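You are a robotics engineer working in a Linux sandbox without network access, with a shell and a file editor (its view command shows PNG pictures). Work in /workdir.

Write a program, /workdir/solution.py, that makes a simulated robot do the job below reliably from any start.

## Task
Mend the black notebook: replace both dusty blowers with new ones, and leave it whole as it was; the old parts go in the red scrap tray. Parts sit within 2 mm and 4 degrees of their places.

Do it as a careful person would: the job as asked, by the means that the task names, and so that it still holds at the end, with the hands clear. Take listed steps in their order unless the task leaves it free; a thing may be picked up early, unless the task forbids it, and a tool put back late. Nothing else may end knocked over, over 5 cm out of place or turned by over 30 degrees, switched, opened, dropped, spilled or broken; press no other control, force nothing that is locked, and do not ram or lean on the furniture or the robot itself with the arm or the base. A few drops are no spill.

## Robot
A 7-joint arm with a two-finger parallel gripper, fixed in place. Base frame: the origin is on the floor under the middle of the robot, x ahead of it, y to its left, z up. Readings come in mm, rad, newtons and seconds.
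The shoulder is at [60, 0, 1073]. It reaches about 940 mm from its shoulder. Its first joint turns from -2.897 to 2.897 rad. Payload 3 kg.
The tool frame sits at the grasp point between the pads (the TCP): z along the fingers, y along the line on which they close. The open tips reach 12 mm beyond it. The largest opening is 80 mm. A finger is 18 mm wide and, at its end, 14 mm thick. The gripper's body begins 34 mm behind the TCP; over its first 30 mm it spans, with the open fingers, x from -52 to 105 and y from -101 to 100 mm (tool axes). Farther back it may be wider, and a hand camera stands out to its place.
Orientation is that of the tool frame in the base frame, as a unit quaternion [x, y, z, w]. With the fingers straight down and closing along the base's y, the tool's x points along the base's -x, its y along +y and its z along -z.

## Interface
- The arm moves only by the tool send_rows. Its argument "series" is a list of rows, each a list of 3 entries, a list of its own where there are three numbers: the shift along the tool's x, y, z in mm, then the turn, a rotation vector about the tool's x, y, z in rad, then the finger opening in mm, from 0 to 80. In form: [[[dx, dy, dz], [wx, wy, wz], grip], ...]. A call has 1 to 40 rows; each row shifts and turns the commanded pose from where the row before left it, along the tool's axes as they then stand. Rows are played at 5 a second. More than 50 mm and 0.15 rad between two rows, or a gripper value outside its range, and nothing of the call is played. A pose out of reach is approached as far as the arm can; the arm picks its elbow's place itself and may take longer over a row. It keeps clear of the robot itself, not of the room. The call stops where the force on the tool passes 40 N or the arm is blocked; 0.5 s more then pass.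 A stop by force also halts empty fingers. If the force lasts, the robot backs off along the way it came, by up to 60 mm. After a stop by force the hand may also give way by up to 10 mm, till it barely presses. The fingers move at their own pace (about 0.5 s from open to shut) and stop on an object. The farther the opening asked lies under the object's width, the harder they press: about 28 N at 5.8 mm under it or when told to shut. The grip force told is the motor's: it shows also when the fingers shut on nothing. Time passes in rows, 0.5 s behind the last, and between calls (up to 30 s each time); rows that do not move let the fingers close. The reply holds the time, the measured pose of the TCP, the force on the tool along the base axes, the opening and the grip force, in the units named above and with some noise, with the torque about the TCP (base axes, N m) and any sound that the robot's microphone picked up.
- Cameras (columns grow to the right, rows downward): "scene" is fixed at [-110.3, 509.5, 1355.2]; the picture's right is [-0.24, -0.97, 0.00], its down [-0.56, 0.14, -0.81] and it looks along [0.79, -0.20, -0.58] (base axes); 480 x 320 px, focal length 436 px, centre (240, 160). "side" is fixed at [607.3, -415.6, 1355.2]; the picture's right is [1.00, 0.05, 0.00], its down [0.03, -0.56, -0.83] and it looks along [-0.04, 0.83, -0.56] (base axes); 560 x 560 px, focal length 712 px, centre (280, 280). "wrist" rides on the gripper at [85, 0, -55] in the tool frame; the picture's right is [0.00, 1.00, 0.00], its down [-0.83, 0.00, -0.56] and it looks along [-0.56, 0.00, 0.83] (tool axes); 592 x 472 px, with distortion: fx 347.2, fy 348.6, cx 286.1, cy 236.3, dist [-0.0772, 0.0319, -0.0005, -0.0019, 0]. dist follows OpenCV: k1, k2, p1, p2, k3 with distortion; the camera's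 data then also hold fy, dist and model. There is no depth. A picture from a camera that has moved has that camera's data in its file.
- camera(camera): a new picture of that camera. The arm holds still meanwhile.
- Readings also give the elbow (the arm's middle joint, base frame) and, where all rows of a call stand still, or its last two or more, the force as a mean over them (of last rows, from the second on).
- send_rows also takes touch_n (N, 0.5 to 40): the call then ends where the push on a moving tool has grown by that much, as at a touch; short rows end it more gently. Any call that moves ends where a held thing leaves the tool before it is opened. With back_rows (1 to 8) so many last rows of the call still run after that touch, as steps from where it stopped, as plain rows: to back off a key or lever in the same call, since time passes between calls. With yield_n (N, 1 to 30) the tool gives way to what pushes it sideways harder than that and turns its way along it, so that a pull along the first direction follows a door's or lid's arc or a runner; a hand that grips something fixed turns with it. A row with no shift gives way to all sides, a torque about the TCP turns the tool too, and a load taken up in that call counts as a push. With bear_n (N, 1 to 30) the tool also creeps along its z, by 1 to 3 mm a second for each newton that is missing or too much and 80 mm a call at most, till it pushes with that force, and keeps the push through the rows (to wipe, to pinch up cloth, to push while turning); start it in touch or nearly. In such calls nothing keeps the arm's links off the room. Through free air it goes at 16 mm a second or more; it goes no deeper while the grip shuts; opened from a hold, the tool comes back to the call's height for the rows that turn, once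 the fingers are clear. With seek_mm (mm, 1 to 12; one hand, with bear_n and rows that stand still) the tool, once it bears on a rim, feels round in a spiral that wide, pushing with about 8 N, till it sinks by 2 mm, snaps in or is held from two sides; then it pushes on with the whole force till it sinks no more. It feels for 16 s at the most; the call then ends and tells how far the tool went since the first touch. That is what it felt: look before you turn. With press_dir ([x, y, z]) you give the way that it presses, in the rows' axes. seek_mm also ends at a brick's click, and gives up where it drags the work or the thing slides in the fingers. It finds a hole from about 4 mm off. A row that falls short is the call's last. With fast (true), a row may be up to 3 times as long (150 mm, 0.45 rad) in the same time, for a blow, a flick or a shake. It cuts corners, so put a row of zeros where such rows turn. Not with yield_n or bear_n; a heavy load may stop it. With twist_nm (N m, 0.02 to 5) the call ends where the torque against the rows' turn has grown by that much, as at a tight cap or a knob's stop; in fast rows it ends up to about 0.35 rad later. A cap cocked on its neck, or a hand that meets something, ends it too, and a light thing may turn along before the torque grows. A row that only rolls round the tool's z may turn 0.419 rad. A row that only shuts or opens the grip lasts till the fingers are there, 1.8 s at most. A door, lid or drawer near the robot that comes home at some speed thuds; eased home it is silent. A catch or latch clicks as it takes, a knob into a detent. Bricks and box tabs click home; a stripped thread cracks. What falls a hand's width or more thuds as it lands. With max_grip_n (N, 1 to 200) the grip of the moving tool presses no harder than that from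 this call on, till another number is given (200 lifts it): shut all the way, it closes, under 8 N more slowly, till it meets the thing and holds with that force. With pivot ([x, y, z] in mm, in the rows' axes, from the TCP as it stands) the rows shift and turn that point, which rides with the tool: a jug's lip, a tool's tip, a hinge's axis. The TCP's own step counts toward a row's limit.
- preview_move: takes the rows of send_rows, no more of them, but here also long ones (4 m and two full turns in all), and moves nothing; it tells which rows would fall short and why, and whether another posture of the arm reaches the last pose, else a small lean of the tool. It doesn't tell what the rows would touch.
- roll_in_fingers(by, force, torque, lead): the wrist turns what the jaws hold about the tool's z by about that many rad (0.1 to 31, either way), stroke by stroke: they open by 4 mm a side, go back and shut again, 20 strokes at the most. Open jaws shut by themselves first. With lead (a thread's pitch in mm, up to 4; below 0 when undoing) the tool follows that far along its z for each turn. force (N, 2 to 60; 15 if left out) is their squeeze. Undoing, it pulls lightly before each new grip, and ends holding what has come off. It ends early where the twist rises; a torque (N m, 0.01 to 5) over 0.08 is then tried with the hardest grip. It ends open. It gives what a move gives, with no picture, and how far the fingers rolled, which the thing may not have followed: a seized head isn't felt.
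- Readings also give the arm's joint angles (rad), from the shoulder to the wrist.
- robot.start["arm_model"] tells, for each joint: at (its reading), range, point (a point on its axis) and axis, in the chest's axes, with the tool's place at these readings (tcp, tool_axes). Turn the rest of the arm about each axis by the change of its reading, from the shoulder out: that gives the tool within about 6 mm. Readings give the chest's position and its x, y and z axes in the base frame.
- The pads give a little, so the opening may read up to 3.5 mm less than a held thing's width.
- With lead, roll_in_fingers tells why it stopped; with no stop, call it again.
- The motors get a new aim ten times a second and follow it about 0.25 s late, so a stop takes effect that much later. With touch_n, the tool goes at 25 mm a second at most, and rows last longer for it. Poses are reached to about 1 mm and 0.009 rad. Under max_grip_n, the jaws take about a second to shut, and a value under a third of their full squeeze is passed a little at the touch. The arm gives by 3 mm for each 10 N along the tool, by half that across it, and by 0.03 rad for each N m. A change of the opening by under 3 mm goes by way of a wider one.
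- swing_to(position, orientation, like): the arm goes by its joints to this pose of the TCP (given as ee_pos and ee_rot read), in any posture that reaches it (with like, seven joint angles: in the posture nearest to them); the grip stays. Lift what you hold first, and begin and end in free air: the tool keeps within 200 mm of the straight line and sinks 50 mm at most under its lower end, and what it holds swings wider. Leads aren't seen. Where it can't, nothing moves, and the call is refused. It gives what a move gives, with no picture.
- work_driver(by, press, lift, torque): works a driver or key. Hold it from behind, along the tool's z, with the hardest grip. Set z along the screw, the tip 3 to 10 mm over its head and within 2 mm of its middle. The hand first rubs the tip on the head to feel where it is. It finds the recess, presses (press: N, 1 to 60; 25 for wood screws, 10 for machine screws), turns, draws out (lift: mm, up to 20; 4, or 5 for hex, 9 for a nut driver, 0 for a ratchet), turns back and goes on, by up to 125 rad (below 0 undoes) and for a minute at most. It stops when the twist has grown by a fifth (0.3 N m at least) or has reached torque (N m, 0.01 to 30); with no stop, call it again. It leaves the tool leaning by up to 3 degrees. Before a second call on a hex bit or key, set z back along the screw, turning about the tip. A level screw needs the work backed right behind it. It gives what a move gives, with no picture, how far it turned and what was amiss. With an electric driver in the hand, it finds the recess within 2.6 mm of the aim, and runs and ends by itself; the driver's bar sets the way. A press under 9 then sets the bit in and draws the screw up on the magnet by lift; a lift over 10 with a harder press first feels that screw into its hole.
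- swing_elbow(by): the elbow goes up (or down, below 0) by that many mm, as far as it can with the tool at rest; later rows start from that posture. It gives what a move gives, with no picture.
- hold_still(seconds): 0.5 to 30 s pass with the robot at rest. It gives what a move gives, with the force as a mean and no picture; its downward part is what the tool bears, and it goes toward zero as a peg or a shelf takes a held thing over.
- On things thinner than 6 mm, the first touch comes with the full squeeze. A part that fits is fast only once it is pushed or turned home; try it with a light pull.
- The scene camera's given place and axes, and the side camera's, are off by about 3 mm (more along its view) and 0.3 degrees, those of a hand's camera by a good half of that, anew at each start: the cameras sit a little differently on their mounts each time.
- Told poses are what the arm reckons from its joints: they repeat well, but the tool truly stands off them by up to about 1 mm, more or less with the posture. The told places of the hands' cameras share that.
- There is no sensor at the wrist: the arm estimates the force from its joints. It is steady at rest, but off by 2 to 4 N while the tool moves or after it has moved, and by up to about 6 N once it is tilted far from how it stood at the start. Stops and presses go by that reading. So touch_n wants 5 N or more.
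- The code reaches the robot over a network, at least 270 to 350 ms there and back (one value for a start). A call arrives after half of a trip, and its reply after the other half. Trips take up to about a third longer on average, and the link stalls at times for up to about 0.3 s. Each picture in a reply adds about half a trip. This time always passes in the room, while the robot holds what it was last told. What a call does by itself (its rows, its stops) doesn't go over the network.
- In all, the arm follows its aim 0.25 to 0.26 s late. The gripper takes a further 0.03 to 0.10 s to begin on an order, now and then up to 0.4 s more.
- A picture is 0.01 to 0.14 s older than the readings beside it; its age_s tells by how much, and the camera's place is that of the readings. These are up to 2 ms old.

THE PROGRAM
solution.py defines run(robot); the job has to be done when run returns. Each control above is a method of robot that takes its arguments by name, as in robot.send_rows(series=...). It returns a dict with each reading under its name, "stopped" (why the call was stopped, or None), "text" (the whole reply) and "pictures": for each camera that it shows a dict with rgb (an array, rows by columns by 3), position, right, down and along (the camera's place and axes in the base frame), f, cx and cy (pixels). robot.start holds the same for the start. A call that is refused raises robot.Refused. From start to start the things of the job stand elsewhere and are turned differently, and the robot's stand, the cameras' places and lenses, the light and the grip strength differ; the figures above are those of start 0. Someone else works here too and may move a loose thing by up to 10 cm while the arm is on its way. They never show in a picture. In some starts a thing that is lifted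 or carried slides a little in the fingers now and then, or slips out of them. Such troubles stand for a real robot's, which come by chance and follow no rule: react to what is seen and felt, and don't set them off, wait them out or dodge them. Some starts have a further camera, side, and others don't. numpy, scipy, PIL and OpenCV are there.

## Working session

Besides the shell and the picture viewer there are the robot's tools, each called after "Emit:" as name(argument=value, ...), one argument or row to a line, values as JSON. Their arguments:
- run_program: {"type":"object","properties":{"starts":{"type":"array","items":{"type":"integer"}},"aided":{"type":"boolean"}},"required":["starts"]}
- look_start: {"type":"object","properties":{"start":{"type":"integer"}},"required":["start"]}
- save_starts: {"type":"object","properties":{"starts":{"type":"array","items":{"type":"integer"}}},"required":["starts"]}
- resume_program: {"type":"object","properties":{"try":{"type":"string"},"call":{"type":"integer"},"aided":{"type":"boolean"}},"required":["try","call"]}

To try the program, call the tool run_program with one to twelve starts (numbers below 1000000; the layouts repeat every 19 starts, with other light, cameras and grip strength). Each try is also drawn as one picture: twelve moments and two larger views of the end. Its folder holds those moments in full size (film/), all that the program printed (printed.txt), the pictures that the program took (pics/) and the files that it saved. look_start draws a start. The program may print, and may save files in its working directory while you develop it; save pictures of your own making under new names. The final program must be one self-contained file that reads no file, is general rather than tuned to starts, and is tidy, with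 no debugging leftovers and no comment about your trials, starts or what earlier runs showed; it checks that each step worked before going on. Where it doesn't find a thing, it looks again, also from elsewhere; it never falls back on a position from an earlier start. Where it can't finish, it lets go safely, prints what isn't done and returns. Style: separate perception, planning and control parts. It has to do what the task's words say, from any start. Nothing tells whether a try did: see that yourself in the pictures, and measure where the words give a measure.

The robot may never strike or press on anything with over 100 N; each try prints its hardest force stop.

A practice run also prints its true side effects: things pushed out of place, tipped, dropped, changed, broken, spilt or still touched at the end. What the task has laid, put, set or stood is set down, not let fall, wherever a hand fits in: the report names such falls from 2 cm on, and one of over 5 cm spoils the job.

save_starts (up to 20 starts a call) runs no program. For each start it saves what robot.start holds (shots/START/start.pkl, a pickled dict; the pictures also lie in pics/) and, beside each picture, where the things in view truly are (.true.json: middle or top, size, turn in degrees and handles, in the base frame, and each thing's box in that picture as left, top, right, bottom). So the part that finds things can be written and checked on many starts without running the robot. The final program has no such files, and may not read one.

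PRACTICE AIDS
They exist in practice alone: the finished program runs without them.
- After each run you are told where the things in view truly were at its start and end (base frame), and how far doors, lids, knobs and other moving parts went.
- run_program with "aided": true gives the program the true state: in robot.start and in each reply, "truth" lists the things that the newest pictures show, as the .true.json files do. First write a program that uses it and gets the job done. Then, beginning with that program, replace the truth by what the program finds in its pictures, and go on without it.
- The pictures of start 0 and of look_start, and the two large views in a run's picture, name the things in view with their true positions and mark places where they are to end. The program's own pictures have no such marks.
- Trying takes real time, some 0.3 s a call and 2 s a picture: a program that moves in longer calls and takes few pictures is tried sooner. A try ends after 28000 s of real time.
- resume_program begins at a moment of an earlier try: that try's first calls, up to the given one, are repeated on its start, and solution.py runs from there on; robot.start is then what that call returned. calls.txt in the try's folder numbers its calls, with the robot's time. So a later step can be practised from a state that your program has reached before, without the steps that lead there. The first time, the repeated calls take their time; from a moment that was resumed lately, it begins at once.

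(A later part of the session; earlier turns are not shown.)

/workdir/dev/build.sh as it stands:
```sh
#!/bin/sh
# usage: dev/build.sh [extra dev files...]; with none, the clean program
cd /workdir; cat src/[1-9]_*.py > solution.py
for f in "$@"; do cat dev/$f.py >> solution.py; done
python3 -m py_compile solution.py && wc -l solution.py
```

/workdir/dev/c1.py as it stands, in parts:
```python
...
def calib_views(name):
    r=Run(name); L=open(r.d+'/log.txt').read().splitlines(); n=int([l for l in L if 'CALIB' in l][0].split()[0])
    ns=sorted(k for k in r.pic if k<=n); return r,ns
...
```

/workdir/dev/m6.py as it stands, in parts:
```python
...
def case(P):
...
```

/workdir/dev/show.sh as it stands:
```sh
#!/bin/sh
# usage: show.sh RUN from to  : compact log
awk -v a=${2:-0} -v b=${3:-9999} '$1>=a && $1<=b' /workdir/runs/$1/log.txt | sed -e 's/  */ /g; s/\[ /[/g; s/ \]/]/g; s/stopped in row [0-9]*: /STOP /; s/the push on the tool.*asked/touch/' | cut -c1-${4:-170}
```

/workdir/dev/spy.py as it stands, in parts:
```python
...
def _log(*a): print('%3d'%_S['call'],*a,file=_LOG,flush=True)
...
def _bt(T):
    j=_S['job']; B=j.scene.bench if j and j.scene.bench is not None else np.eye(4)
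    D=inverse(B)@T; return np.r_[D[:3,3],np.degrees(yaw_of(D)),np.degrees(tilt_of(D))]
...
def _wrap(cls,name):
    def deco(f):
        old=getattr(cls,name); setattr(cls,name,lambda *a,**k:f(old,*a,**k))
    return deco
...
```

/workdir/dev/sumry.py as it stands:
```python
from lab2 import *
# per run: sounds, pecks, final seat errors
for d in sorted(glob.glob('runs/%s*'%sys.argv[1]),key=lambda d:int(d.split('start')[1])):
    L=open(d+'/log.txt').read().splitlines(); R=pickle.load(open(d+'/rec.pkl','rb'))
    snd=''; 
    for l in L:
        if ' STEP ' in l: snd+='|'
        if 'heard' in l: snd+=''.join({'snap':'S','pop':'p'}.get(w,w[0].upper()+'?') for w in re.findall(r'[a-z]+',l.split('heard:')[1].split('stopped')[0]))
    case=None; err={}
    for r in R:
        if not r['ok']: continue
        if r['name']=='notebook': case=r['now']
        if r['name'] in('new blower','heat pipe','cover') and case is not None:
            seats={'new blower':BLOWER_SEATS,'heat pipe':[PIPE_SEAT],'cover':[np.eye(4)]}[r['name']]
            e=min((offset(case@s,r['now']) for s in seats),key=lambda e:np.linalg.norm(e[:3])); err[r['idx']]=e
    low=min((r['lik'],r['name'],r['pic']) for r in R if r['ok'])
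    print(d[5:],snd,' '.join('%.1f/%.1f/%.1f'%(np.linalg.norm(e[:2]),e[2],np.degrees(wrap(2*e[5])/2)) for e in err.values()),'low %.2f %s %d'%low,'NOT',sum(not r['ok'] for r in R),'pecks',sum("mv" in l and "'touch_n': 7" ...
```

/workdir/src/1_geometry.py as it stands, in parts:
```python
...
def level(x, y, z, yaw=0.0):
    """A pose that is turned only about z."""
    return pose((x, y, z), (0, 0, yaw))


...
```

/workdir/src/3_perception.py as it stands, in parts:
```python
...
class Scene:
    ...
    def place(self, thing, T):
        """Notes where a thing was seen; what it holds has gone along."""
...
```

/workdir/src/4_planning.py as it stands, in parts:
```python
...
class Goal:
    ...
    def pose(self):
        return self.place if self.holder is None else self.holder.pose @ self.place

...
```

Emit:
run_program(
  starts=[305,307,308,310,311,313,316,317,318,319],
)

```text
start 305: the program ran to its end; ended at 627 s after 305 calls; force stops 0; side effects: none; picture: runs/043_start305/film.png
truly, at the start (base frame, mm): new blower middle [470.0, 655.0, 744.0], turned 0.0 degrees; new blower middle [570.0, 655.0, 744.0], turned 0.0 degrees; bottom cover middle [230.0, 595.0, 765.0], turned 0.0 degrees; scrap top [520.0, 520.0, 738.0], turned 0.0 degrees; black notebook middle [230.0, 598.0, 748.0], turned 0.0 degrees; blue work board middle [345.0, 585.0, 729.0], turned 0.0 degrees; red scrap tray middle [520.0, 520.0, 746.0], turned 0.0 degrees
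truly, at the end (base frame, mm): new blower middle [132.0, 637.0, 750.0], turned 0.0 degrees; new blower middle [328.0, 637.0, 750.0], turned 0.0 degrees; bottom cover middle [230.0, 595.0, 765.0], turned 0.0 degrees; dusty blower middle [477.0, 520.0, 743.0], turned 0.0 degrees; dusty blower middle [562.0, 520.0, 743.0], turned 0.0 degrees; scrap top [520.0, 520.0, 738.0], turned 0.0 degrees; red scrap tray middle [520.0, 520.0, 746.0], turned 0.0 degrees; blue work board middle [345.0, 585.0, 729.0], turned 0.0 degrees; solid state drive middle [800.0, 570.0, 727.0], turned -2.0 degrees; black notebook middle [230.0, 598.0, 748.0], turned 0.0 degrees; laptop battery middle [840.0, 480.0, 728.0], turned 1.0 degrees; computer mouse middle [509.0, 854.0, 741.0], turned -4.0 degrees
setbacks ['60 dropped heat pipe', '94 dropped dusty blower', '127 dropped dusty blower', '161 dropped new blower', '197 dropped new blower', '233 dropped heat pipe', '274 dropped cover']

start 307: the program ran to its end; ended at 625 s after 310 calls; force stops 0; side effects: none; picture: runs/043_start307/film.png
truly, at the start (base frame, mm): new blower middle [583.0, 202.0, 744.0], turned -45.0 degrees; new blower middle [654.0, 131.0, 744.0], turned -45.0 degrees; bottom cover middle [371.0, 329.0, 765.0], turned -45.0 degrees; scrap top [523.0, 71.0, 738.0], turned -45.0 degrees; red scrap tray middle [523.0, 71.0, 746.0], turned -45.0 degrees
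truly, at the end (base frame, mm): new blower middle [332.0, 428.0, 750.0], turned -45.0 degrees; new blower middle [470.0, 289.0, 750.0], turned -45.0 degrees; bottom cover middle [371.0, 328.0, 765.0], turned -45.0 degrees; dusty blower middle [492.0, 100.0, 743.0], turned -43.0 degrees; dusty blower middle [553.0, 42.0, 743.0], turned -45.0 degrees; scrap top [523.0, 71.0, 738.0], turned -45.0 degrees; red scrap tray middle [523.0, 71.0, 746.0], turned -45.0 degrees; blue work board middle [445.0, 241.0, 729.0], turned -45.0 degrees; solid state drive middle [757.0, -92.0, 727.0], turned -47.0 degrees; black notebook middle [373.0, 331.0, 748.0], turned -45.0 degrees; laptop battery middle [721.0, -184.0, 728.0], turned -44.0 degrees; computer mouse middle [752.0, 315.0, 741.0], turned -49.0 degrees
truly, parts that move: laptop lid turns from 0 (shut) to 130 (open) degrees: -0 at the start, -0 to -0 on the way, -0 at the end
setbacks ['39 dropped cover', '74 dropped heat pipe', '108 dropped dusty blower', '141 dropped dusty blower', '175 dropped new blower', '211 dropped new blower', '279 dropped cover']

start 308: the program ran to its end; ended at 575 s after 288 calls; force stops 0; side effects: none; picture: runs/043_start308/film.png
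truly, at the start (base frame, mm): new blower middle [420.0, 605.0, 744.0], turned 0.0 degrees; new blower middle [520.0, 605.0, 744.0], turned 0.0 degrees; bottom cover middle [180.0, 545.0, 765.0], turned 0.0 degrees; scrap top [470.0, 470.0, 738.0], turned 0.0 degrees; red scrap tray middle [470.0, 470.0, 746.0], turned 0.0 degrees; blue work board middle [295.0, 535.0, 729.0], turned 0.0 degrees
truly, at the end (base frame, mm): new blower middle [82.0, 585.0, 750.0], turned 0.0 degrees; new blower middle [278.0, 585.0, 750.0], turned 0.0 degrees; bottom cover middle [180.0, 543.0, 765.0], turned 0.0 degrees; dusty blower middle [429.0, 470.0, 743.0], turned 0.0 degrees; dusty blower middle [513.0, 470.0, 743.0], turned 0.0 degrees; scrap top [471.0, 470.0, 738.0], turned 0.0 degrees; red scrap tray middle [471.0, 470.0, 746.0], turned 0.0 degrees; blue work board middle [295.0, 535.0, 729.0], turned 0.0 degrees; solid state drive middle [750.0, 520.0, 727.0], turned -2.0 degrees; black notebook middle [180.0, 546.0, 748.0], turned 0.0 degrees; laptop battery middle [790.0, 430.0, 728.0], turned 1.0 degrees; computer mouse middle [459.0, 804.0, 741.0], turned -4.0 degrees
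truly, parts that move: laptop lid turns from 0 (shut) to 130 (open) degrees: -0 at the start, -0 to -0 on the way, -0 at the end
setbacks ['39 dropped cover', '76 dropped heat pipe', '110 dropped dusty blower', '144 dropped dusty blower', '199 dropped new blower', '235 dropped heat pipe']

start 310: the program ran to its end; ended at 623 s after 304 calls; force stops 0; side effects: none; picture: runs/043_start310/film.png
truly, at the start (base frame, mm): new blower middle [583.0, 202.0, 744.0], turned -45.0 degrees; new blower middle [654.0, 131.0, 744.0], turned -45.0 degrees; bottom cover middle [371.0, 329.0, 765.0], turned -45.0 degrees; scrap top [523.0, 71.0, 738.0], turned -45.0 degrees; black notebook middle [373.0, 331.0, 748.0], turned -45.0 degrees; notebook leaflet middle [555.0, 511.0, 857.0], turned -46.0 degrees; blue work board middle [445.0, 240.0, 729.0], turned -45.0 degrees; memory module middle [698.0, 643.0, 916.0], turned -44.0 degrees; laptop lid middle [647.0, 693.0, 899.0], turned to -0.0 degrees (shut 0.0, open 130.0); laptop middle [649.0, 696.0, 913.0], turned -44.0 degrees; red scrap tray middle [523.0, 71.0, 746.0], turned -45.0 degrees; computer mouse middle [752.0, 315.0, 741.0], turned -49.0 degrees; dust brush middle [773.0, 619.0, 923.0], turned 145.0 degrees
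truly, at the end (base frame, mm): new blower middle [331.0, 428.0, 750.0], turned -45.0 degrees; new blower middle [470.0, 289.0, 750.0], turned -45.0 degrees; bottom cover middle [371.0, 329.0, 765.0], turned -45.0 degrees; dusty blower middle [491.0, 102.0, 743.0], turned -44.0 degrees; dusty blower middle [558.0, 39.0, 743.0], turned -42.0 degrees; scrap top [527.0, 73.0, 738.0], turned -44.0 degrees; red scrap tray middle [527.0, 73.0, 746.0], turned -44.0 degrees; blue work board middle [445.0, 240.0, 729.0], turned -45.0 degrees; solid state drive middle [757.0, -92.0, 727.0], turned -47.0 degrees; black notebook middle [373.0, 331.0, 748.0], turned -45.0 degrees; laptop battery middle [721.0, -184.0, 728.0], turned -44.0 degrees; computer mouse middle [752.0, 315.0, 741.0], turned -49.0 degrees
truly, parts that move: laptop lid turns from 0 (shut) to 130 (open) degrees: -0 at the start, -0 to -0 on the way, -0 at the end
setbacks ['56 dropped heat pipe', '107 dropped dusty blower', '144 dropped new blower', '180 dropped new blower', '216 dropped heat pipe', '228 the heat pipe slid in the fingers', '273 a part slipped out of the fingers']

start 311: the program ran to its end; ended at 656 s after 315 calls; force stops 0; side effects: none; picture: runs/043_start311/film.png
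truly, at the start (base frame, mm): new blower middle [470.0, 655.0, 744.0], turned 0.0 degrees; new blower middle [570.0, 655.0, 744.0], turned 0.0 degrees; bottom cover middle [230.0, 595.0, 765.0], turned 0.0 degrees; scrap top [520.0, 520.0, 738.0], turned 0.0 degrees; red scrap tray middle [520.0, 520.0, 746.0], turned 0.0 degrees; blue work board middle [345.0, 585.0, 729.0], turned 0.0 degrees; black notebook middle [230.0, 598.0, 748.0], turned 0.0 degrees
truly, at the end (base frame, mm): new blower middle [132.0, 636.0, 750.0], turned 0.0 degrees; new blower middle [328.0, 637.0, 750.0], turned 0.0 degrees; bottom cover middle [230.0, 595.0, 765.0], turned 0.0 degrees; dusty blower middle [476.0, 520.0, 743.0], turned 0.0 degrees; dusty blower middle [562.0, 520.0, 743.0], turned -90.0 degrees; scrap top [520.0, 520.0, 738.0], turned 0.0 degrees; red scrap tray middle [520.0, 520.0, 746.0], turned 0.0 degrees; blue work board middle [345.0, 585.0, 729.0], turned 0.0 degrees; solid state drive middle [800.0, 570.0, 727.0], turned -2.0 degrees; black notebook middle [230.0, 598.0, 748.0], turned 0.0 degrees; laptop battery middle [840.0, 480.0, 728.0], turned 1.0 degrees; computer mouse middle [509.0, 854.0, 741.0], turned -4.0 degrees
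truly, parts that move: laptop lid turns from 0 (shut) to 130 (open) degrees: -0 at the start, -0 to -0 on the way, -0 at the end
setbacks ['39 dropped cover', '75 dropped heat pipe', '127 dropped dusty blower', '166 dropped new blower', '241 dropped heat pipe', '284 dropped cover']

start 313: the program ran to its end; ended at 623 s after 306 calls; force stops 0; side effects: none; picture: runs/043_start313/film.png
truly, at the start (base frame, mm): new blower middle [555.0, -320.0, 744.0], turned -90.0 degrees; new blower middle [555.0, -420.0, 744.0], turned -90.0 degrees; bottom cover middle [495.0, -80.0, 765.0], turned -90.0 degrees; scrap top [420.0, -370.0, 738.0], turned -90.0 degrees; black notebook middle [498.0, -80.0, 748.0], turned -90.0 degrees; notebook leaflet middle [783.0, -88.0, 857.0], turned -92.0 degrees; blue work board middle [485.0, -195.0, 729.0], turned -90.0 degrees
truly, at the end (base frame, mm): new blower middle [536.0, 18.0, 750.0], turned -90.0 degrees; new blower middle [536.0, -178.0, 750.0], turned -90.0 degrees; bottom cover middle [494.0, -80.0, 765.0], turned -90.0 degrees; dusty blower middle [420.0, -328.0, 743.0], turned -90.0 degrees; dusty blower middle [417.0, -411.0, 743.0], turned -89.0 degrees; scrap top [420.0, -370.0, 738.0], turned -90.0 degrees; red scrap tray middle [420.0, -370.0, 746.0], turned -90.0 degrees; blue work board middle [485.0, -195.0, 729.0], turned -90.0 degrees; solid state drive middle [470.0, -650.0, 727.0], turned -92.0 degrees; black notebook middle [497.0, -80.0, 748.0], turned -90.0 degrees; laptop battery middle [380.0, -690.0, 728.0], turned -89.0 degrees; computer mouse middle [754.0, -359.0, 741.0], turned -94.0 degrees
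truly, parts that move: laptop lid turns from 0 (shut) to 130 (open) degrees: -0 at the start, -0 to -0 on the way, -0 at the end
setbacks ['36 dropped cover', '71 dropped heat pipe', '107 dropped dusty blower', '158 dropped new blower', '194 dropped new blower', '235 dropped heat pipe', '275 dropped cover']

start 316: the program ran to its end; ended at 600 s after 291 calls; force stops 0; side effects: none; picture: runs/043_start316/film.png
truly, at the start (base frame, mm): new blower middle [370.0, 655.0, 744.0], turned 0.0 degrees; new blower middle [470.0, 655.0, 744.0], turned 0.0 degrees; bottom cover middle [130.0, 595.0, 765.0], turned 0.0 degrees; scrap top [420.0, 520.0, 738.0], turned 0.0 degrees; red scrap tray middle [420.0, 520.0, 746.0], turned 0.0 degrees; blue work board middle [245.0, 585.0, 729.0], turned 0.0 degrees; black notebook middle [130.0, 598.0, 748.0], turned 0.0 degrees
truly, at the end (base frame, mm): new blower middle [32.0, 637.0, 750.0], turned 0.0 degrees; new blower middle [228.0, 637.0, 750.0], turned 0.0 degrees; bottom cover middle [130.0, 595.0, 765.0], turned 0.0 degrees; dusty blower middle [378.0, 517.0, 743.0], turned 0.0 degrees; dusty blower middle [462.0, 520.0, 743.0], turned 0.0 degrees; scrap top [420.0, 520.0, 738.0], turned 0.0 degrees; red scrap tray middle [420.0, 520.0, 746.0], turned 0.0 degrees; blue work board middle [245.0, 585.0, 729.0], turned 0.0 degrees; solid state drive middle [700.0, 570.0, 727.0], turned -2.0 degrees; black notebook middle [130.0, 598.0, 748.0], turned 0.0 degrees; laptop battery middle [740.0, 480.0, 728.0], turned 1.0 degrees; computer mouse middle [409.0, 854.0, 741.0], turned -4.0 degrees
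truly, parts that move: laptop lid turns from 0 (shut) to 130 (open) degrees: -0 at the start, -0 to -0 on the way, -0 at the end
setbacks ['39 dropped cover', '75 dropped heat pipe', '109 dropped dusty blower', '160 dropped new blower', '198 dropped new blower', '259 dropped cover']

start 317: the program ran to its end; ended at 526 s after 258 calls; force stops 0; side effects: none; picture: runs/043_start317/film.png
truly, at the start (base frame, mm): new blower middle [370.0, 555.0, 744.0], turned 0.0 degrees; new blower middle [470.0, 555.0, 744.0], turned 0.0 degrees; bottom cover middle [130.0, 495.0, 765.0], turned 0.0 degrees; scrap top [420.0, 420.0, 738.0], turned 0.0 degrees; black notebook middle [130.0, 498.0, 748.0], turned 0.0 degrees; blue work board middle [245.0, 485.0, 729.0], turned 0.0 degrees; notebook leaflet middle [117.0, 778.0, 857.0], turned -3.0 degrees
truly, at the end (base frame, mm): new blower middle [32.0, 536.0, 750.0], turned 0.0 degrees; new blower middle [228.0, 536.0, 750.0], turned 0.0 degrees; bottom cover middle [130.0, 494.0, 765.0], turned 0.0 degrees; dusty blower middle [378.0, 420.0, 743.0], turned 0.0 degrees; dusty blower middle [462.0, 421.0, 743.0], turned 0.0 degrees; scrap top [420.0, 420.0, 738.0], turned 0.0 degrees; red scrap tray middle [420.0, 420.0, 746.0], turned 0.0 degrees; blue work board middle [245.0, 485.0, 729.0], turned 0.0 degrees; solid state drive middle [700.0, 470.0, 727.0], turned -2.0 degrees; black notebook middle [130.0, 497.0, 748.0], turned 0.0 degrees; laptop battery middle [740.0, 380.0, 728.0], turned 1.0 degrees; computer mouse middle [409.0, 754.0, 741.0], turned -4.0 degrees
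truly, parts that move: laptop lid turns from 0 (shut) to 130 (open) degrees: -0 at the start, -0 to -0 on the way, -0 at the end
setbacks ['78 dropped dusty blower', '111 dropped dusty blower', '166 dropped new blower', '227 a part slipped out of the fingers']

start 318: the program ran to its end; ended at 718 s after 351 calls; force stops 0; side effects: none; picture: runs/043_start318/film.png
truly, at the start (base frame, mm): new blower middle [689.0, 95.0, 744.0], turned -45.0 degrees; new blower middle [760.0, 25.0, 744.0], turned -45.0 degrees; bottom cover middle [477.0, 223.0, 765.0], turned -45.0 degrees; scrap top [629.0, -35.0, 738.0], turned -45.0 degrees; black notebook middle [479.0, 225.0, 748.0], turned -45.0 degrees; blue work board middle [552.0, 134.0, 729.0], turned -45.0 degrees; notebook leaflet middle [683.0, 422.0, 857.0], turned -46.0 degrees
truly, at the end (base frame, mm): new blower middle [437.0, 321.0, 750.0], turned -45.0 degrees; new blower middle [575.0, 182.0, 750.0], turned -45.0 degrees; bottom cover middle [476.0, 222.0, 765.0], turned -45.0 degrees; dusty blower middle [600.0, -6.0, 743.0], turned -45.0 degrees; dusty blower middle [659.0, -66.0, 743.0], turned -45.0 degrees; scrap top [629.0, -35.0, 738.0], turned -45.0 degrees; red scrap tray middle [629.0, -35.0, 746.0], turned -45.0 degrees; blue work board middle [552.0, 134.0, 729.0], turned -45.0 degrees; solid state drive middle [863.0, -198.0, 727.0], turned -47.0 degrees; black notebook middle [479.0, 224.0, 748.0], turned -45.0 degrees; laptop battery middle [827.0, -290.0, 728.0], turned -44.0 degrees; computer mouse middle [858.0, 209.0, 741.0], turned -49.0 degrees
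truly, parts that move: laptop lid turns from 0 (shut) to 130 (open) degrees: -0 at the start, -0 to -0 on the way, -0 at the end
setbacks ['56 dropped heat pipe', '90 dropped dusty blower', '141 dropped new blower', '219 dropped heat pipe', '232 a part slipped out of the fingers', '302 dropped cover']

start 319: the program ran to its end; ended at 727 s after 344 calls; force stops 0; side effects: none; picture: runs/043_start319/film.png
truly, at the start (base frame, mm): new blower middle [420.0, 605.0, 744.0], turned 0.0 degrees; new blower middle [520.0, 605.0, 744.0], turned 0.0 degrees; bottom cover middle [180.0, 545.0, 765.0], turned 0.0 degrees; scrap top [461.0, 496.0, 738.0], turned -179.0 degrees; black notebook middle [180.0, 548.0, 748.0], turned 0.0 degrees; blue work board middle [295.0, 535.0, 729.0], turned 0.0 degrees; red scrap tray middle [461.0, 496.0, 746.0], turned -179.0 degrees
truly, at the end (base frame, mm): new blower middle [82.0, 586.0, 750.0], turned 0.0 degrees; new blower middle [278.0, 586.0, 750.0], turned 0.0 degrees; bottom cover middle [180.0, 544.0, 765.0], turned 0.0 degrees; dusty blower middle [419.0, 496.0, 743.0], turned 0.0 degrees; dusty blower middle [502.0, 498.0, 743.0], turned 1.0 degrees; scrap top [461.0, 496.0, 738.0], turned -179.0 degrees; red scrap tray middle [461.0, 496.0, 746.0], turned -179.0 degrees; blue work board middle [295.0, 535.0, 729.0], turned 0.0 degrees; black notebook middle [180.0, 547.0, 748.0], turned 0.0 degrees; solid state drive middle [750.0, 520.0, 727.0], turned -2.0 degrees; computer mouse middle [459.0, 804.0, 741.0], turned -4.0 degrees; laptop battery middle [790.0, 430.0, 728.0], turned 1.0 degrees
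truly, parts that move: laptop lid turns from 0 (shut) to 130 (open) degrees: -0 at the start, -0 to -0 on the way, -0 at the end
setbacks ['60 dropped heat pipe', '94 dropped dusty blower', '127 dropped dusty blower', '161 dropped new blower', '199 dropped new blower', '235 dropped heat pipe', '294 dropped cover']
```

```bash
cd /workdir; python3 dev/sumry.py 043 | cut -c1-200; dev/show.sh 043_start318 219 300 130 | grep -v " mv " | cut -c1-125
```

```text
043_start305 |||p||p|p|p|S|S|S|S| 0.2/-0.1/0.0 0.7/-0.7/0.5 0.3/-1.2/0.3 0.2/-0.4/0.2 low 0.73 heat pipe 238 NOT 0 pecks 19
043_start307 |||p||p|p|p|S|S|S|S| 0.6/-0.0/0.0 0.4/-0.6/-0.0 0.2/-0.7/0.3 0.4/-0.2/-0.0 low 0.70 cover 52 NOT 0 pecks 20
043_start308 |||p||p|p|p|S|S|S|S| 0.1/-0.1/0.1 0.6/-0.7/-0.3 0.5/-0.6/-0.1 0.4/-0.1/-0.1 low 0.73 cover 18 NOT 0 pecks 18
043_start310 |||p||p|p|p|S|S|S|S| 0.5/0.1/-0.4 0.6/-0.8/0.0 0.3/-0.7/-0.0 0.2/-0.4/0.0 low 0.71 heat pipe 212 NOT 0 pecks 19
043_start311 |||p||p|p|p|S|S|S|S| 0.0/0.2/0.2 0.4/-0.5/0.1 0.3/-0.6/0.4 0.2/-0.5/-0.1 low 0.56 scrap tray 143 NOT 1 pecks 19
043_start313 |||p||p|p|p|S|S|S|S| 0.1/0.4/0.4 0.3/-0.6/0.2 0.4/-0.3/0.5 0.3/-0.6/-0.1 low 0.76 notebook 252 NOT 0 pecks 19
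043_start316 |||p||p|p|p|S|S|S|S| 0.3/0.3/0.1 0.6/-0.7/0.5 0.3/-0.6/-0.3 0.4/-0.3/0.1 low 0.71 heat pipe 230 NOT 0 pecks 18
043_start317 |||p||p|p|p|S|S|S|S| 0.2/-0.1/-0.2 0.4/-0.8/0.1 0.2/-0.5/0.2 0.3/-0.4/0.0 low 0.72 dusty blower 91 NOT 0 pecks 17
043_start318 |||p||p|p|p|S|S|SpS|S| 0.5/1.4/0.1 0.6/-0.5/-0.0 0.2/-0.4/0.1 0.4/-0.2/0.1 low 0.73 scrap tray 121 NOT 0 pecks 21
043_start319 |||p||p|p|p|S|S|S|S| 0.9/0.0/-0.2 1.1/0.1/-0.1 0.7/-0.9/0.2 0.2/-0.6/0.1 low 0.68 heat pipe 265 NOT 0 pecks 21
219 SETBACK dropped heat pipe
222 FOUND heat pipe 0.94 [-230.9 -35.6 -28.5 -78.9 11.7] 3.2s
222 PLAN heat pipe lack 0.0 cost 1.32 from [-232.2 -35.5 -22.4 -78.9 11.7] to [-0.4 41. 2.9 0.1 0.] w34 0.0s
224 SEE heat pipe 0.88 [-231.2 -35.9 -26.4 -78.9 13.] d [0.4 0.1 2.1 18.7 -18.6 4.3] 
226 SEE heat pipe 0.86 [-230.8 -35.7 -26.9 -78.8 12.6] d [-0.1 0.4 -0.5 -6.4 4.8 0.5] 
231 SEE heat pipe 0.79 [-230.8 -36.1 -19.2 -78.6 12.] d [0.2 0.5 0. -6.8 -0.5 3.7] 
232 SETBACK a part slipped out of the fingers
235 FOUND heat pipe 0.88 [-185.5 -20.1 -21.2 -72.6 34.2] 9.5s
235 PLAN heat pipe lack 20.0 cost 1.98 from [-176. -15.2 -10.1 23.5 34.2] to [-0.4 56. 0.4 90.1 0.] w41 0.2s
235 PLAN heat pipe lack 0.0 cost 0.47 from [-244.1 -40. -24.8 -90. 0.] to [-0.4 41. 0.4 0.1 0.] w34 0.0s
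235 PLAN heat pipe lack 0.0 cost 1.70 from [-176. -15.2 -10.1 23.5 34.2] to [-229.1 -40. -24.8 -0. 0.] w41 0.1s
237 SEE heat pipe 0.82 [-185.8 -20.9 -20.7 -72.5 34.4] d [0.7 -0.2 0.6 2. -5.1 5.8] 
239 SEE heat pipe 0.89 [-185.4 -21. -20.6 -72.6 34.2] d [0.3 0.3 -0.1 -2.2 4.2 -5.8] 
244 SEE heat pipe 0.90 [-185.6 -21.4 -12.2 -72.5 34.1] d [0.3 -0.3 -0.2 0.4 1.2 4.6] 
246 SEE heat pipe 0.90 [-243.6 -40. 0.9 -90.1 0.3] d [0. 0.3 0.1 -1.5 1.9 -3.8] 
254 SEE heat pipe 0.92 [-245.5 -39.4 -29.7 -90. 4.2] d [-0.4 -1.6 -1.9 71.2 -2.4 1.8] 
254 PLAN heat pipe lack 0.0 cost 0.69 from [-245.8 -39.4 -26.1 -90. 4.2] to [-0.4 41. 0.4 0.1 0.] w34 0.0s
257 SWING [-223.4 -61.9 230.1 -92. 0.1] q [0.6 -0.4 0.4 2.6 0.2 0.8 0.1] None
259 SEE heat pipe 0.79 [-245. -39.3 -29.8 -89.9 3.8] d [-0.1 0.5 -0.1 -6.1 -2.2 1.1] 
261 SEE heat pipe 0.84 [-245.2 -39.6 -30.1 -89.9 4.1] d [0.3 -0.3 -0.2 4.5 1.2 -0.7] 
265 SEE heat pipe 0.76 [-246.2 -39.5 -21.6 -89.9 3.9] d [-0.1 -0.6 0.4 -1.1 2.5 2.4] 
267 SEE heat pipe 0.82 [-1.2 42.2 27.1 -0.2 0.6] d [-0.1 0. 0. -0.7 0.3 -1.1] 
267 SEE notebook 0.84 [-0.2 -1.3 0.7 0. 0.] d [0.2 -0.3 0.4 0. 0. -0.5] 
271 SEE heat pipe 0.89 [-0.2 41.2 4.4 0.2 0.] d [-0. -0. -0. 1.6 1.4 -0.4] 
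271 SEE notebook 0.74 [-0.1 -1.2 0.5 0. 0.] d [0.1 0.1 -0.2 0. 0. -0.3] 
278 SEE heat pipe 0.91 [-0.3 41.2 -1.8 0.1 0.2] d [-0. 0.6 1.6 -1.6 1. -1.1] 
282 STEP fit_cover t=564
285 SEE notebook 0.87 [-0.4 -0.9 0.3 -0. 0.] d [-0.2 0.3 -0.2 0. 0. -0.4] 
287 SEE notebook 0.88 [-0.3 -1.1 0.7 -0. 0.] d [0. -0.2 0.4 0. 0. -0.3] 
287 PLAN cover lack 0.0 cost 0.28 from [-440.8 -38.9 -25.8 -0. 0.] to [-0.3 -1.1 14. -0. 0.] w44 0.0s
290 SWING [-373.2 -130.5 229.3 0. 0.1] q [1.2 -0.3 0.2 2.7 0.1 0.8 -1.] None
292 SEE cover 0.80 [-440.8 -38.5 -39. -0. 0.1] d [-0. 0.3 0. 0.9 0.3 -0.1] 
294 SEE cover 0.82 [-440.7 -38.6 -39.1 -0.1 0.1] d [0.1 -0. -0.1 -0.7 0.6 -0.] 
298 SEE cover 0.79 [-440.4 -38.7 -31. 0.1 0.2] d [0.2 0.3 0.1 1.9 1.5 4.8] 
300 DROP cover [0.1 -1.6 18.4 -0. 0.1]
```

```bash
cd /workdir; dev/show.sh 043_start318 268 282 170; echo; dev/show.sh 043_start318 158 172 150; echo; dev/show.sh 043_start311 126 150 130 | grep -v " mv "
```

```text
268 mv 1 [-0.1 41.8 30.5 0. 0.4] w 33.4 F [-0.5 0.1 -0.9] q [-0.1 0.5 0.6] 
269 mv 6 {'touch_n': 8} [0.1 41.4 8. 0. 0.4] w 33.4 F [0. -1. 0.5] q [-0.1 0.6 0.5] 
270 mv 3 {'max_grip_n': 12} [0.1 41.2 7.7 0. 0.4] w 33.7 F [0.4 -0.4 0.1] q [-0.1 0.6 0.5] 
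271 SEE heat pipe 0.89 [-0.2 41.2 4.4 0.2 0.] d [-0. -0. -0. 1.6 1.4 -0.4] 
271 SEE notebook 0.74 [-0.1 -1.2 0.5 0. 0.] d [0.1 0.1 -0.2 0. 0. -0.3] 
272 mv 8 {'touch_n': 7} [-0. 40.9 0.1 0. 0.3] w 33.8 F [1.9 0.7 -4.4] q [-0.1 0.6 0.5] heard: snap STOP the force on the tool changed by as much as was asked; the command
273 mv 3 {'max_grip_n': 10} [-0.2 41.3 1.8 0. 0.2] w 33.9 F [-0.1 -0.4 -1.2] q [-0.1 0.6 0.5] heard: pop 
274 mv 3 {'max_grip_n': 3} [-0.2 41.2 1.3 0. 0.2] w 33.9 F [0.3 -0.4 -0.5] q [-0.1 0.6 0.5] 
275 mv 3 {'max_grip_n': 200} [-0.2 41.2 1.3 0. 0.2] w 41.0 F [1.1 0.8 0.2] q [-0.1 0.6 0.5] 
276 mv 3 [-0.2 40.9 15.4 0. 0.2] w 41.0 F [-0.9 0.4 -1.6] q [-0.1 0.6 0.6] 
277 mv 2 [0.3 40.7 91.2 0. 0.3] w 41.0 F [0.1 -2.2 -1.9] q [-0.3 0.4 0.7] 
278 SEE heat pipe 0.91 [-0.3 41.2 -1.8 0.1 0.2] d [-0. 0.6 1.6 -1.6 1. -1.1] 
279 mv 3 {'max_grip_n': 200} [0.1 41. 91.1 0. 0.2] w 19.9 F [0.2 -1.8 -1.2] q [-0.3 0.4 0.7] 
280 mv 2 [0.5 41.1 27.8 0. 0.2] w 19.9 F [-1.7 0.3 -0.3] q [-0.1 0.5 0.6] 
281 mv 20 {'touch_n': 6} [0.9 41.7 9. 0. 0.2] w 19.9 F [-0.9 -1.6 0.8] q [-0.1 0.6 0.5] heard: snap STOP the force on the tool changed by as much as was asked; the comman
282 mv 3 [0.6 41.9 29.2 0. 0.2] w 19.9 F [0.9 -0.6 -1.8] q [-0.1 0.5 0.6] 
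282 STEP fit_cover t=564

158 mv 1 [256.4 60.4 2.8 -0.7 20.2] w 52.9 F [-0.6 -0.9 -0.4] q [-0.3 0.9 0.4] 
159 mv 14 {'touch_n': 6} [256.9 60.3 -6. -0.7 20.3] w 52.9 F [0.9 1.1 0.4] q [-0.3 0.9 0.4] STOP the force on the tool changed by as much as was asked
160 mv 3 {'max_grip_n': 10} [256.9 60.3 -6. -0.7 20.3] w 53.4 F [1.3 1. -1.] q [-0.3 0.9 0.4] 
161 mv 3 {'max_grip_n': 3} [256.9 60.3 -6. -0.7 20.3] w 53.7 F [1.3 1.1 -1.] q [-0.3 0.9 0.4] 
162 mv 3 {'max_grip_n': 200} [256.9 60.3 -6. -0.7 20.3] w 60.7 F [1.4 1.2 -1.4] q [-0.3 0.9 0.4] 
163 mv 3 [260.8 59.8 6.8 -0.6 20.3] w 60.7 F [1.1 1.1 -3.5] q [-0.3 0.9 0.4] 
164 mv 2 [261. 59.8 58.1 -0.7 20.3] w 60.7 F [0.4 0.2 -2.7] q [-0.3 0.8 0.4] 
165 SEE new blower 0.91 [240.2 60.4 -11.2 -0.6 0.5] d [-0. 0.2 -0.1 -8.3 4.6 2.3] dust 0.33
165 PLAN new blower lack 0.0 cost 0.28 from [240.2 60.4 -5.8 -0.6 0.] to [-98.3 42.1 -0.8 -0. 0.] w54 0.1s
166 mv 3 [239.9 60.5 59. -0.4 0.1] w 60.7 F [1.2 -1.2 -1.4] q [-0.1 0.6 0.3] 
167 SEE new blower 0.87 [239.9 60.4 -11.3 -0.8 0.6] d [-0.3 -0. -0.1 0.7 1. -3.6] dust 0.37
168 mv 5 {'touch_n': 12} [240.2 60.4 17.8 -0.4 0.1] w 60.7 F [-0.5 -0.9 1.4] q [-0.1 0.7 0.3] 
169 SEE new blower 0.88 [240. 60.5 -10.9 -0.7 0.3] d [0.1 0.1 0.4 2.1 -3.4 1.7] dust 0.27
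170 mv 11 {'touch_n': 7} [240.7 60.7 -5.5 -1. 0.1] w 60.7 F [-1. -0.1 -0.1] q [-0.1 0.8 0.3] 
171 mv 3 {'max_grip_n': 200} [240.9 60.5 -5.5 -1. 0.1] w 52.9 F [-1.7 -0.3 -0.6] q [-0.1 0.8 0.3] 
172 mv 4 [241.1 59.9 2.3 -1. 0.1] w 52.9 F [-0.6 0.3 -2.] q [-0.1 0.8 0.3] 

127 SETBACK dropped dusty blower
130 NOTFOUND dusty blower 5.2s
132 FOUND dusty blower 0.78 [193.7 0.8 0.9 1. 39.8] 5.6s
132 PLAN dusty blower lack 0.0 cost 1.11 from [193.8 -8.5 14.8 -89.2 19.8] to [313.9 -75.7 -7.8 179.6 20.] w54 0.2s
134 SEE dusty blower 0.86 [194.2 1.9 -0.2 1.1 39.9] d [0.5 1.5 -0.2 -0.9 -0. 2.5] dust 0.81
136 SEE dusty blower 0.84 [194.1 1.9 -0.8 1. 39.8] d [-0.1 0.4 -0.4 1. 2.6 1.1] dust 0.88
143 SEE scrap tray 0.56 [289.2 -75.7 -4. 0.1 0.] d [1.3 -0.2 -0.6 0. 0. 8.6] 
```

```bash
cd /workdir; for d in runs/0*_start*; do [ -f $d/log.txt ] || continue; grep -q -E "_HSEED|_RATE|_BLOCK" $d/solution.py && continue; echo $d; done > /tmp/nat.txt; wc -l < /tmp/nat.txt; for d in $(cat /tmp/nat.txt); do grep -H SETBACK $d/log.txt | grep -v -E "slipped|could not go on|notebook was not found" | sed 's/runs\///; s/\/log.txt//' | cut -c1-110; done | head -50
```

```text
63
011_start0:149 SETBACK the heat pipe came loose again
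014_start1: 72 SETBACK the scrap tray was not where it had been
014_start1:171 SETBACK the new blower came loose again
014_start1:191 SETBACK the new blower came loose again
014_start1:211 SETBACK the new blower came loose again
014_start1:231 SETBACK the new blower came loose again
014_start1:281 SETBACK the heat pipe came loose again
014_start10:109 SETBACK the dusty blower was not where it had been
014_start10:116 SETBACK the fingers met something at the dusty blower
014_start10:122 SETBACK the fingers met something at the dusty blower
014_start10:127 SETBACK the dusty blower was not where it had been
014_start10:134 SETBACK the dusty blower was not where it had been
014_start10:142 SETBACK the fingers met something at the dusty blower
014_start10:148 SETBACK the fingers met something at the dusty blower
014_start10:154 SETBACK the fingers met something at the dusty blower
014_start10:184 SETBACK the notebook was not where it had been
014_start10:218 SETBACK the new blower was not where it had been
014_start15:104 SETBACK the fingers met something at the new blower
014_start15:147 SETBACK the fingers met something at the new blower
014_start16:127 SETBACK the new blower was not where it had been
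014_start16:145 SETBACK the new blower was not where it had been
014_start16:156 SETBACK the arm fell short
014_start16:157 SETBACK the arm fell short
014_start16:158 SETBACK the arm fell short
014_start16:159 SETBACK the arm fell short
014_start16:160 SETBACK the arm fell short
014_start16:161 SETBACK the arm fell short
014_start16:162 SETBACK the arm fell short
014_start16:163 SETBACK the arm fell short
014_start16:164 SETBACK the arm fell short
014_start8:119 SETBACK the new blower was not where it had been
042_start459: 89 SETBACK the fingers do not hold the dusty blower
```

```bash
cd /workdir; for d in $(grep -v -E "runs/01[0-4]" /tmp/nat.txt); do grep -H -E " NOT " $d/log.txt | sed 's/runs\///; s/\/log.txt//; s/  */ /g' | cut -c1-110; done | head; echo ---; cut -d_ -f1 /tmp/nat.txt | uniq -c | tr '\n' ' '; echo; for d in $(grep -v -E "runs/01[0-4]" /tmp/nat.txt); do echo -n "${d##*start}:$(grep -c 'slipped' $d/log.txt) "; done; echo; ls runs/008_start10 | head -5; grep -n -i -E "cover" runs/008_start10/printed.txt | cut -c1-200 | tail -8
```

```text
---
      1 runs/009       1 runs/011       6 runs/014      12 runs/015       8 runs/019      12 runs/030       6 runs/035       2 runs/036       3 runs/037      12 runs/042 
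5:0 10:1 11:0 12:1 13:1 14:0 15:0 16:0 17:0 3:0 6:0 7:0 9:0 20:0 21:0 22:2 27:0 28:0 33:2 40:0 8:0 47:0 48:0 49:2 50:0 51:0 52:1 53:0 54:0 55:0 56:0 57:0 58:0 301:0 303:0 306:0 309:0 315:0 48:0 312:0 314:0 301:0 304:0 312:0 320:0 323:2 344:0 359:0 405:0 409:1 418:0 426:1 433:1 447:0 459:2 48:3 
01_over.pkl
02_table.pkl
03_nbS.pkl
04_see_bot.pkl
05_close_bot.pkl
```

```bash
cd /workdir; cat > dev/shift.py <<'EOF'


# ---- development only: the belief of where the tray, the notebook or a new blower stands is put off ----
_F={'rng':None,'n':0}
def _off(j,thing):
    r=_F['rng']; a=r.uniform(0,2*np.pi); d=r.uniform(25,100)
    if thing is j.scene.case: a=r.uniform(.6,1.6)*np.pi
    T=level(*j.scene.bench[:3,:3]@(d*np.cos(a),d*np.sin(a),0))@thing.pose@level(0,0,0,r.uniform(-.25,.25))
    j.scene.place(thing,T); _log('SHIFT',thing.name,_bt(T)); _S['set'].append('%d SHIFT %s'%(_S['call'],thing.name))
@_wrap(Handler,'bring')
def _(old,h,thing,goals,stands=()):
    j=_S['job']
    if _F['rng'] is None: _F['rng']=np.random.default_rng(int(j.robot.start['pictures']['scene']['rgb'].sum())%99991)
    key=(id(thing),goals[0].holder is None)
    if key not in _F and _F['rng'].random()<.5:
        if thing in j.scene.new: _off(j,thing)
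        elif thing.holder is j.scene.case: _off(j,j.scene.case)
        elif thing is j.scene.cover and j.scene.case.holder is thing: _off(j,thing)
    _F[key]=1
    return old(h,thing,goals,stands)
@_wrap(Handler,'put')
def _(old,h,goal):
    j=_S['job']; key=('put',id(h.load))
    if goal.holder is not None and key not in _F and _F['rng'].random()<.4: _off(j,goal.holder)
    if goal.holder is not None: _F[key]=1
    return old(h,goal)
EOF
dev/build.sh spy shift
```

```text
1766 solution.py
```

Emit:
run_program(
  starts=[321,324,326,327,331,333],
)

```text
start 321: the program ran to its end; ended at 469 s after 210 calls; force stops 0; side effects: none; picture: runs/044_start321/film.png
truly, at the start (base frame, mm): new blower middle [654.0, 272.0, 744.0], turned -45.0 degrees; new blower middle [725.0, 202.0, 744.0], turned -45.0 degrees; bottom cover middle [442.0, 400.0, 765.0], turned -45.0 degrees; scrap top [594.0, 141.0, 738.0], turned -45.0 degrees; black notebook middle [444.0, 402.0, 748.0], turned -45.0 degrees; blue work board middle [516.0, 311.0, 729.0], turned -45.0 degrees; notebook leaflet middle [632.0, 595.0, 857.0], turned -45.0 degrees
truly, at the end (base frame, mm): new blower middle [402.0, 498.0, 750.0], turned -45.0 degrees; new blower middle [541.0, 360.0, 750.0], turned -45.0 degrees; bottom cover middle [442.0, 399.0, 765.0], turned -45.0 degrees; dusty blower middle [565.0, 171.0, 743.0], turned -45.0 degrees; dusty blower middle [624.0, 112.0, 743.0], turned -45.0 degrees; scrap top [594.0, 141.0, 738.0], turned -45.0 degrees; red scrap tray middle [594.0, 141.0, 746.0], turned -45.0 degrees; blue work board middle [516.0, 311.0, 729.0], turned -45.0 degrees; solid state drive middle [827.0, -21.0, 727.0], turned -47.0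 degrees; black notebook middle [444.0, 402.0, 748.0], turned -45.0 degrees; laptop battery middle [792.0, -113.0, 728.0], turned -44.0 degrees; computer mouse middle [822.0, 386.0, 741.0], turned -49.0 degrees
truly, parts that move: laptop lid turns from 0 (shut) to 130 (open) degrees: -0 at the start, -0 to -0 on the way, -0 at the end; lower case fan turns from 0 (shut) to 360 (open) degrees: -0 at the start, -0 to -0 on the way, -0 at the end; middle case fan turns from 0 (shut) to 360 (open) degrees: -0 at the start, -0 to -0 on the way, -0 at the end
setbacks ['44 SHIFT notebook', '46 the heat pipe was not where it had been', '68 SHIFT notebook', '70 the dusty blower was not where it had been', '111 SHIFT new blower', '113 the new blower was not where it had been', '136 SHIFT new blower', '138 the new blower was not where it had been']

start 324: the program ran to its end; ended at 747 s after 341 calls; force stops 0; side effects: none; picture: runs/044_start324/film.png
truly, at the start (base frame, mm): new blower middle [470.0, 655.0, 744.0], turned 0.0 degrees; new blower middle [570.0, 655.0, 744.0], turned 0.0 degrees; bottom cover middle [230.0, 595.0, 765.0], turned 0.0 degrees; scrap top [520.0, 520.0, 738.0], turned 0.0 degrees
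truly, at the end (base frame, mm): new blower middle [132.0, 637.0, 750.0], turned 0.0 degrees; new blower middle [328.0, 637.0, 750.0], turned 0.0 degrees; bottom cover middle [230.0, 595.0, 765.0], turned 0.0 degrees; dusty blower middle [562.0, 521.0, 743.0], turned 0.0 degrees; dusty blower middle [479.0, 524.0, 743.0], turned 0.0 degrees; scrap top [520.0, 520.0, 738.0], turned 0.0 degrees; red scrap tray middle [520.0, 520.0, 746.0], turned 0.0 degrees; blue work board middle [345.0, 585.0, 729.0], turned 0.0 degrees; solid state drive middle [800.0, 570.0, 727.0], turned -2.0 degrees; black notebook middle [230.0, 598.0, 748.0], turned 0.0 degrees; laptop battery middle [840.0, 480.0, 728.0], turned 1.0 degrees; computer mouse middle [509.0, 854.0, 741.0], turned -4.0 degrees
truly, parts that move: laptop lid turns from 0 (shut) to 130 (open) degrees: -0 at the start, -0 to -0 on the way, -0 at the end
setbacks ['48 SHIFT notebook', '50 the heat pipe was not where it had been', '72 SHIFT notebook', '74 the dusty blower was not where it had been', '86 SHIFT scrap tray', '88 the scrap tray was not where it had been', '118 SHIFT notebook', '120 the dusty blower was not where it had been', '144 SHIFT new blower', '146 the new blower was not where it had been', '169 SHIFT new blower', '171 the new blower was not where it had been', '172 the arm could not go on', '249 SHIFT notebook', '272 the cover did not go into its seat', '309 the cover was not where it had been']

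start 326: the program ran to its end; ended at 538 s after 251 calls; force stops 0; side effects: none; picture: runs/044_start326/film.png
truly, at the start (base frame, mm): new blower middle [583.0, 202.0, 744.0], turned -45.0 degrees; new blower middle [654.0, 131.0, 744.0], turned -45.0 degrees; bottom cover middle [371.0, 329.0, 765.0], turned -45.0 degrees; scrap top [523.0, 71.0, 738.0], turned -45.0 degrees; black notebook middle [373.0, 331.0, 748.0], turned -45.0 degrees; blue work board middle [445.0, 240.0, 729.0], turned -45.0 degrees; notebook leaflet middle [551.0, 509.0, 857.0], turned -45.0 degrees; red scrap tray middle [523.0, 71.0, 746.0], turned -45.0 degrees
truly, at the end (base frame, mm): new blower middle [332.0, 427.0, 750.0], turned -45.0 degrees; new blower middle [470.0, 288.0, 750.0], turned -45.0 degrees; bottom cover middle [371.0, 328.0, 765.0], turned -45.0 degrees; dusty blower middle [491.0, 104.0, 743.0], turned -45.0 degrees; dusty blower middle [551.0, 42.0, 743.0], turned -45.0 degrees; scrap top [522.0, 72.0, 738.0], turned -45.0 degrees; red scrap tray middle [522.0, 72.0, 746.0], turned -45.0 degrees; blue work board middle [445.0, 240.0, 729.0], turned -45.0 degrees; black notebook middle [373.0, 330.0, 748.0], turned -45.0 degrees; solid state drive middle [757.0, -92.0, 727.0], turned -47.0 degrees; laptop battery middle [721.0, -184.0, 728.0], turned -44.0 degrees; computer mouse middle [752.0, 315.0, 741.0], turned -49.0 degrees
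truly, parts that move: laptop lid turns from 0 (shut) to 130 (open) degrees: -0 at the start, -0 to -0 on the way, -0 at the end
setbacks ['80 SHIFT notebook', '82 the dusty blower was not where it had been', '96 SHIFT scrap tray', '98 the scrap tray was not where it had been', '130 SHIFT new blower', '132 the new blower was not where it had been', '155 SHIFT new blower', '157 the new blower was not where it had been', '188 SHIFT notebook', '190 the notebook was not where it had been']

start 327: the program ran to its end; ended at 724 s after 336 calls; force stops 0; side effects: none; picture: runs/044_start327/film.png
truly, at the start (base frame, mm): new blower middle [420.0, 605.0, 744.0], turned 0.0 degrees; new blower middle [520.0, 605.0, 744.0], turned 0.0 degrees; bottom cover middle [180.0, 545.0, 765.0], turned 0.0 degrees; scrap top [470.0, 470.0, 738.0], turned 0.0 degrees; red scrap tray middle [470.0, 470.0, 746.0], turned 0.0 degrees; blue work board middle [295.0, 535.0, 729.0], turned 0.0 degrees; black notebook middle [180.0, 548.0, 748.0], turned 0.0 degrees
truly, at the end (base frame, mm): new blower middle [82.0, 587.0, 750.0], turned 0.0 degrees; new blower middle [278.0, 586.0, 750.0], turned 0.0 degrees; bottom cover middle [180.0, 544.0, 765.0], turned 0.0 degrees; dusty blower middle [428.0, 470.0, 743.0], turned 0.0 degrees; dusty blower middle [511.0, 470.0, 743.0], turned 0.0 degrees; scrap top [470.0, 470.0, 738.0], turned 0.0 degrees; red scrap tray middle [470.0, 470.0, 746.0], turned 0.0 degrees; blue work board middle [295.0, 535.0, 729.0], turned 0.0 degrees; solid state drive middle [750.0, 520.0, 727.0], turned -2.0 degrees; black notebook middle [180.0, 547.0, 748.0], turned 0.0 degrees; laptop battery middle [790.0, 430.0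, 728.0], turned 1.0 degrees; computer mouse middle [459.0, 804.0, 741.0], turned -4.0 degrees
truly, parts that move: laptop lid turns from 0 (shut) to 130 (open) degrees: -0 at the start, -0 to -0 on the way, -0 at the end; near controller right stick turns from -22 (shut) to 22 (open) degrees: -0 at the start, -0 to -0 on the way, -0 at the end; near controller left stick turns from -22 (shut) to 22 (open) degrees: -0 at the start, -0 to -0 on the way, -0 at the end; fan rotor turns from 0 (shut) to 360 (open) degrees: -0 at the start, -0 to -0 on the way, -0 at the end
setbacks ['27 SHIFT cover', '29 the cover was not where it had been', '70 SHIFT notebook', '72 the dusty blower was not where it had been', '85 a part slipped out of the fingers', '124 SHIFT new blower', '126 the new blower was not where it had been', '136 SHIFT notebook', '138 the notebook was not where it had been', '163 a part slipped out of the fingers', '199 a part slipped out of the fingers', '256 SHIFT notebook', '279 the cover did not go into its seat']

start 331: the program ran to its end; ended at 735 s after 340 calls; force stops 0; side effects: nb case was pushed out of place; picture: runs/044_start331/film.png
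truly, at the start (base frame, mm): new blower middle [505.0, -270.0, 744.0], turned -90.0 degrees; new blower middle [505.0, -370.0, 744.0], turned -90.0 degrees; bottom cover middle [445.0, -30.0, 765.0], turned -90.0 degrees; scrap top [370.0, -320.0, 738.0], turned -90.0 degrees; red scrap tray middle [370.0, -320.0, 746.0], turned -90.0 degrees; blue work board middle [435.0, -145.0, 729.0], turned -90.0 degrees; black notebook middle [448.0, -30.0, 748.0], turned -90.0 degrees; computer mouse middle [704.0, -309.0, 741.0], turned -94.0 degrees
truly, at the end (base frame, mm): new blower middle [471.0, 137.0, 750.0], turned -87.0 degrees; new blower middle [483.0, -59.0, 750.0], turned -87.0 degrees; bottom cover middle [435.0, 36.0, 765.0], turned -86.0 degrees; dusty blower middle [371.0, -277.0, 743.0], turned -90.0 degrees; dusty blower middle [370.0, -362.0, 743.0], turned -90.0 degrees; scrap top [370.0, -320.0, 738.0], turned -90.0 degrees; red scrap tray middle [370.0, -320.0, 746.0], turned -90.0 degrees; blue work board middle [435.0, -145.0, 729.0], turned -90.0 degrees; solid state drive middle [420.0, -600.0, 727.0], turned -92.0 degrees; laptop battery middle [330.0, -640.0, 728.0], turned -89.0 degrees; black notebook middle [438.0, 36.0, 748.0], turned -87.0 degrees; computer mouse middle [704.0, -309.0, 741.0], turned -94.0 degrees
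setbacks ['62 SHIFT notebook', '67 the dusty blower was not where it had been', '97 SHIFT scrap tray', '99 the scrap tray was not where it had been', '134 SHIFT new blower', '136 the new blower was not where it had been', '168 SHIFT notebook', '170 the notebook was not where it had been', '261 SHIFT notebook', '284 the cover did not go into its seat']

start 333: the program ran to its end; ended at 809 s after 375 calls; force stops 0; side effects: none; picture: runs/044_start333/film.png
truly, at the start (base frame, mm): new blower middle [370.0, 555.0, 744.0], turned 0.0 degrees; new blower middle [470.0, 555.0, 744.0], turned 0.0 degrees; bottom cover middle [130.0, 495.0, 765.0], turned 0.0 degrees; scrap top [420.0, 420.0, 738.0], turned 0.0 degrees; red scrap tray middle [420.0, 420.0, 746.0], turned 0.0 degrees; blue work board middle [245.0, 485.0, 729.0], turned 0.0 degrees
truly, at the end (base frame, mm): new blower middle [32.0, 536.0, 750.0], turned 0.0 degrees; new blower middle [228.0, 537.0, 750.0], turned 0.0 degrees; bottom cover middle [130.0, 494.0, 765.0], turned 0.0 degrees; dusty blower middle [379.0, 420.0, 743.0], turned -1.0 degrees; dusty blower middle [463.0, 420.0, 743.0], turned 0.0 degrees; scrap top [420.0, 420.0, 738.0], turned 0.0 degrees; red scrap tray middle [420.0, 420.0, 746.0], turned 0.0 degrees; blue work board middle [245.0, 485.0, 729.0], turned 0.0 degrees; solid state drive middle [700.0, 470.0, 727.0], turned -2.0 degrees; black notebook middle [130.0, 497.0, 748.0], turned 0.0 degrees; laptop battery middle [740.0, 380.0, 728.0], turned 1.0 degrees; computer mouse middle [409.0, 754.0, 741.0], turned -4.0 degrees
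truly, parts that move: laptop lid turns from 0 (shut) to 130 (open) degrees: -0 at the start, -0 to -0 on the way, -0 at the end; near controller right stick turns from -22 (shut) to 22 (open) degrees: -0 at the start, -0 to -0 on the way, -0 at the end; near controller left stick turns from -22 (shut) to 22 (open) degrees: -0 at the start, -0 to -0 on the way, -0 at the end
setbacks ['92 SHIFT scrap tray', '94 the scrap tray was not where it had been', '125 SHIFT new blower', '127 the new blower was not where it had been', '138 SHIFT notebook', '140 the notebook was not where it had been', '196 SHIFT new blower', '198 the new blower was not where it had been', '208 SHIFT notebook', '210 the notebook was not where it had been', '276 SHIFT notebook', '299 the cover did not go into its seat', '344 a part slipped out of the fingers']
```

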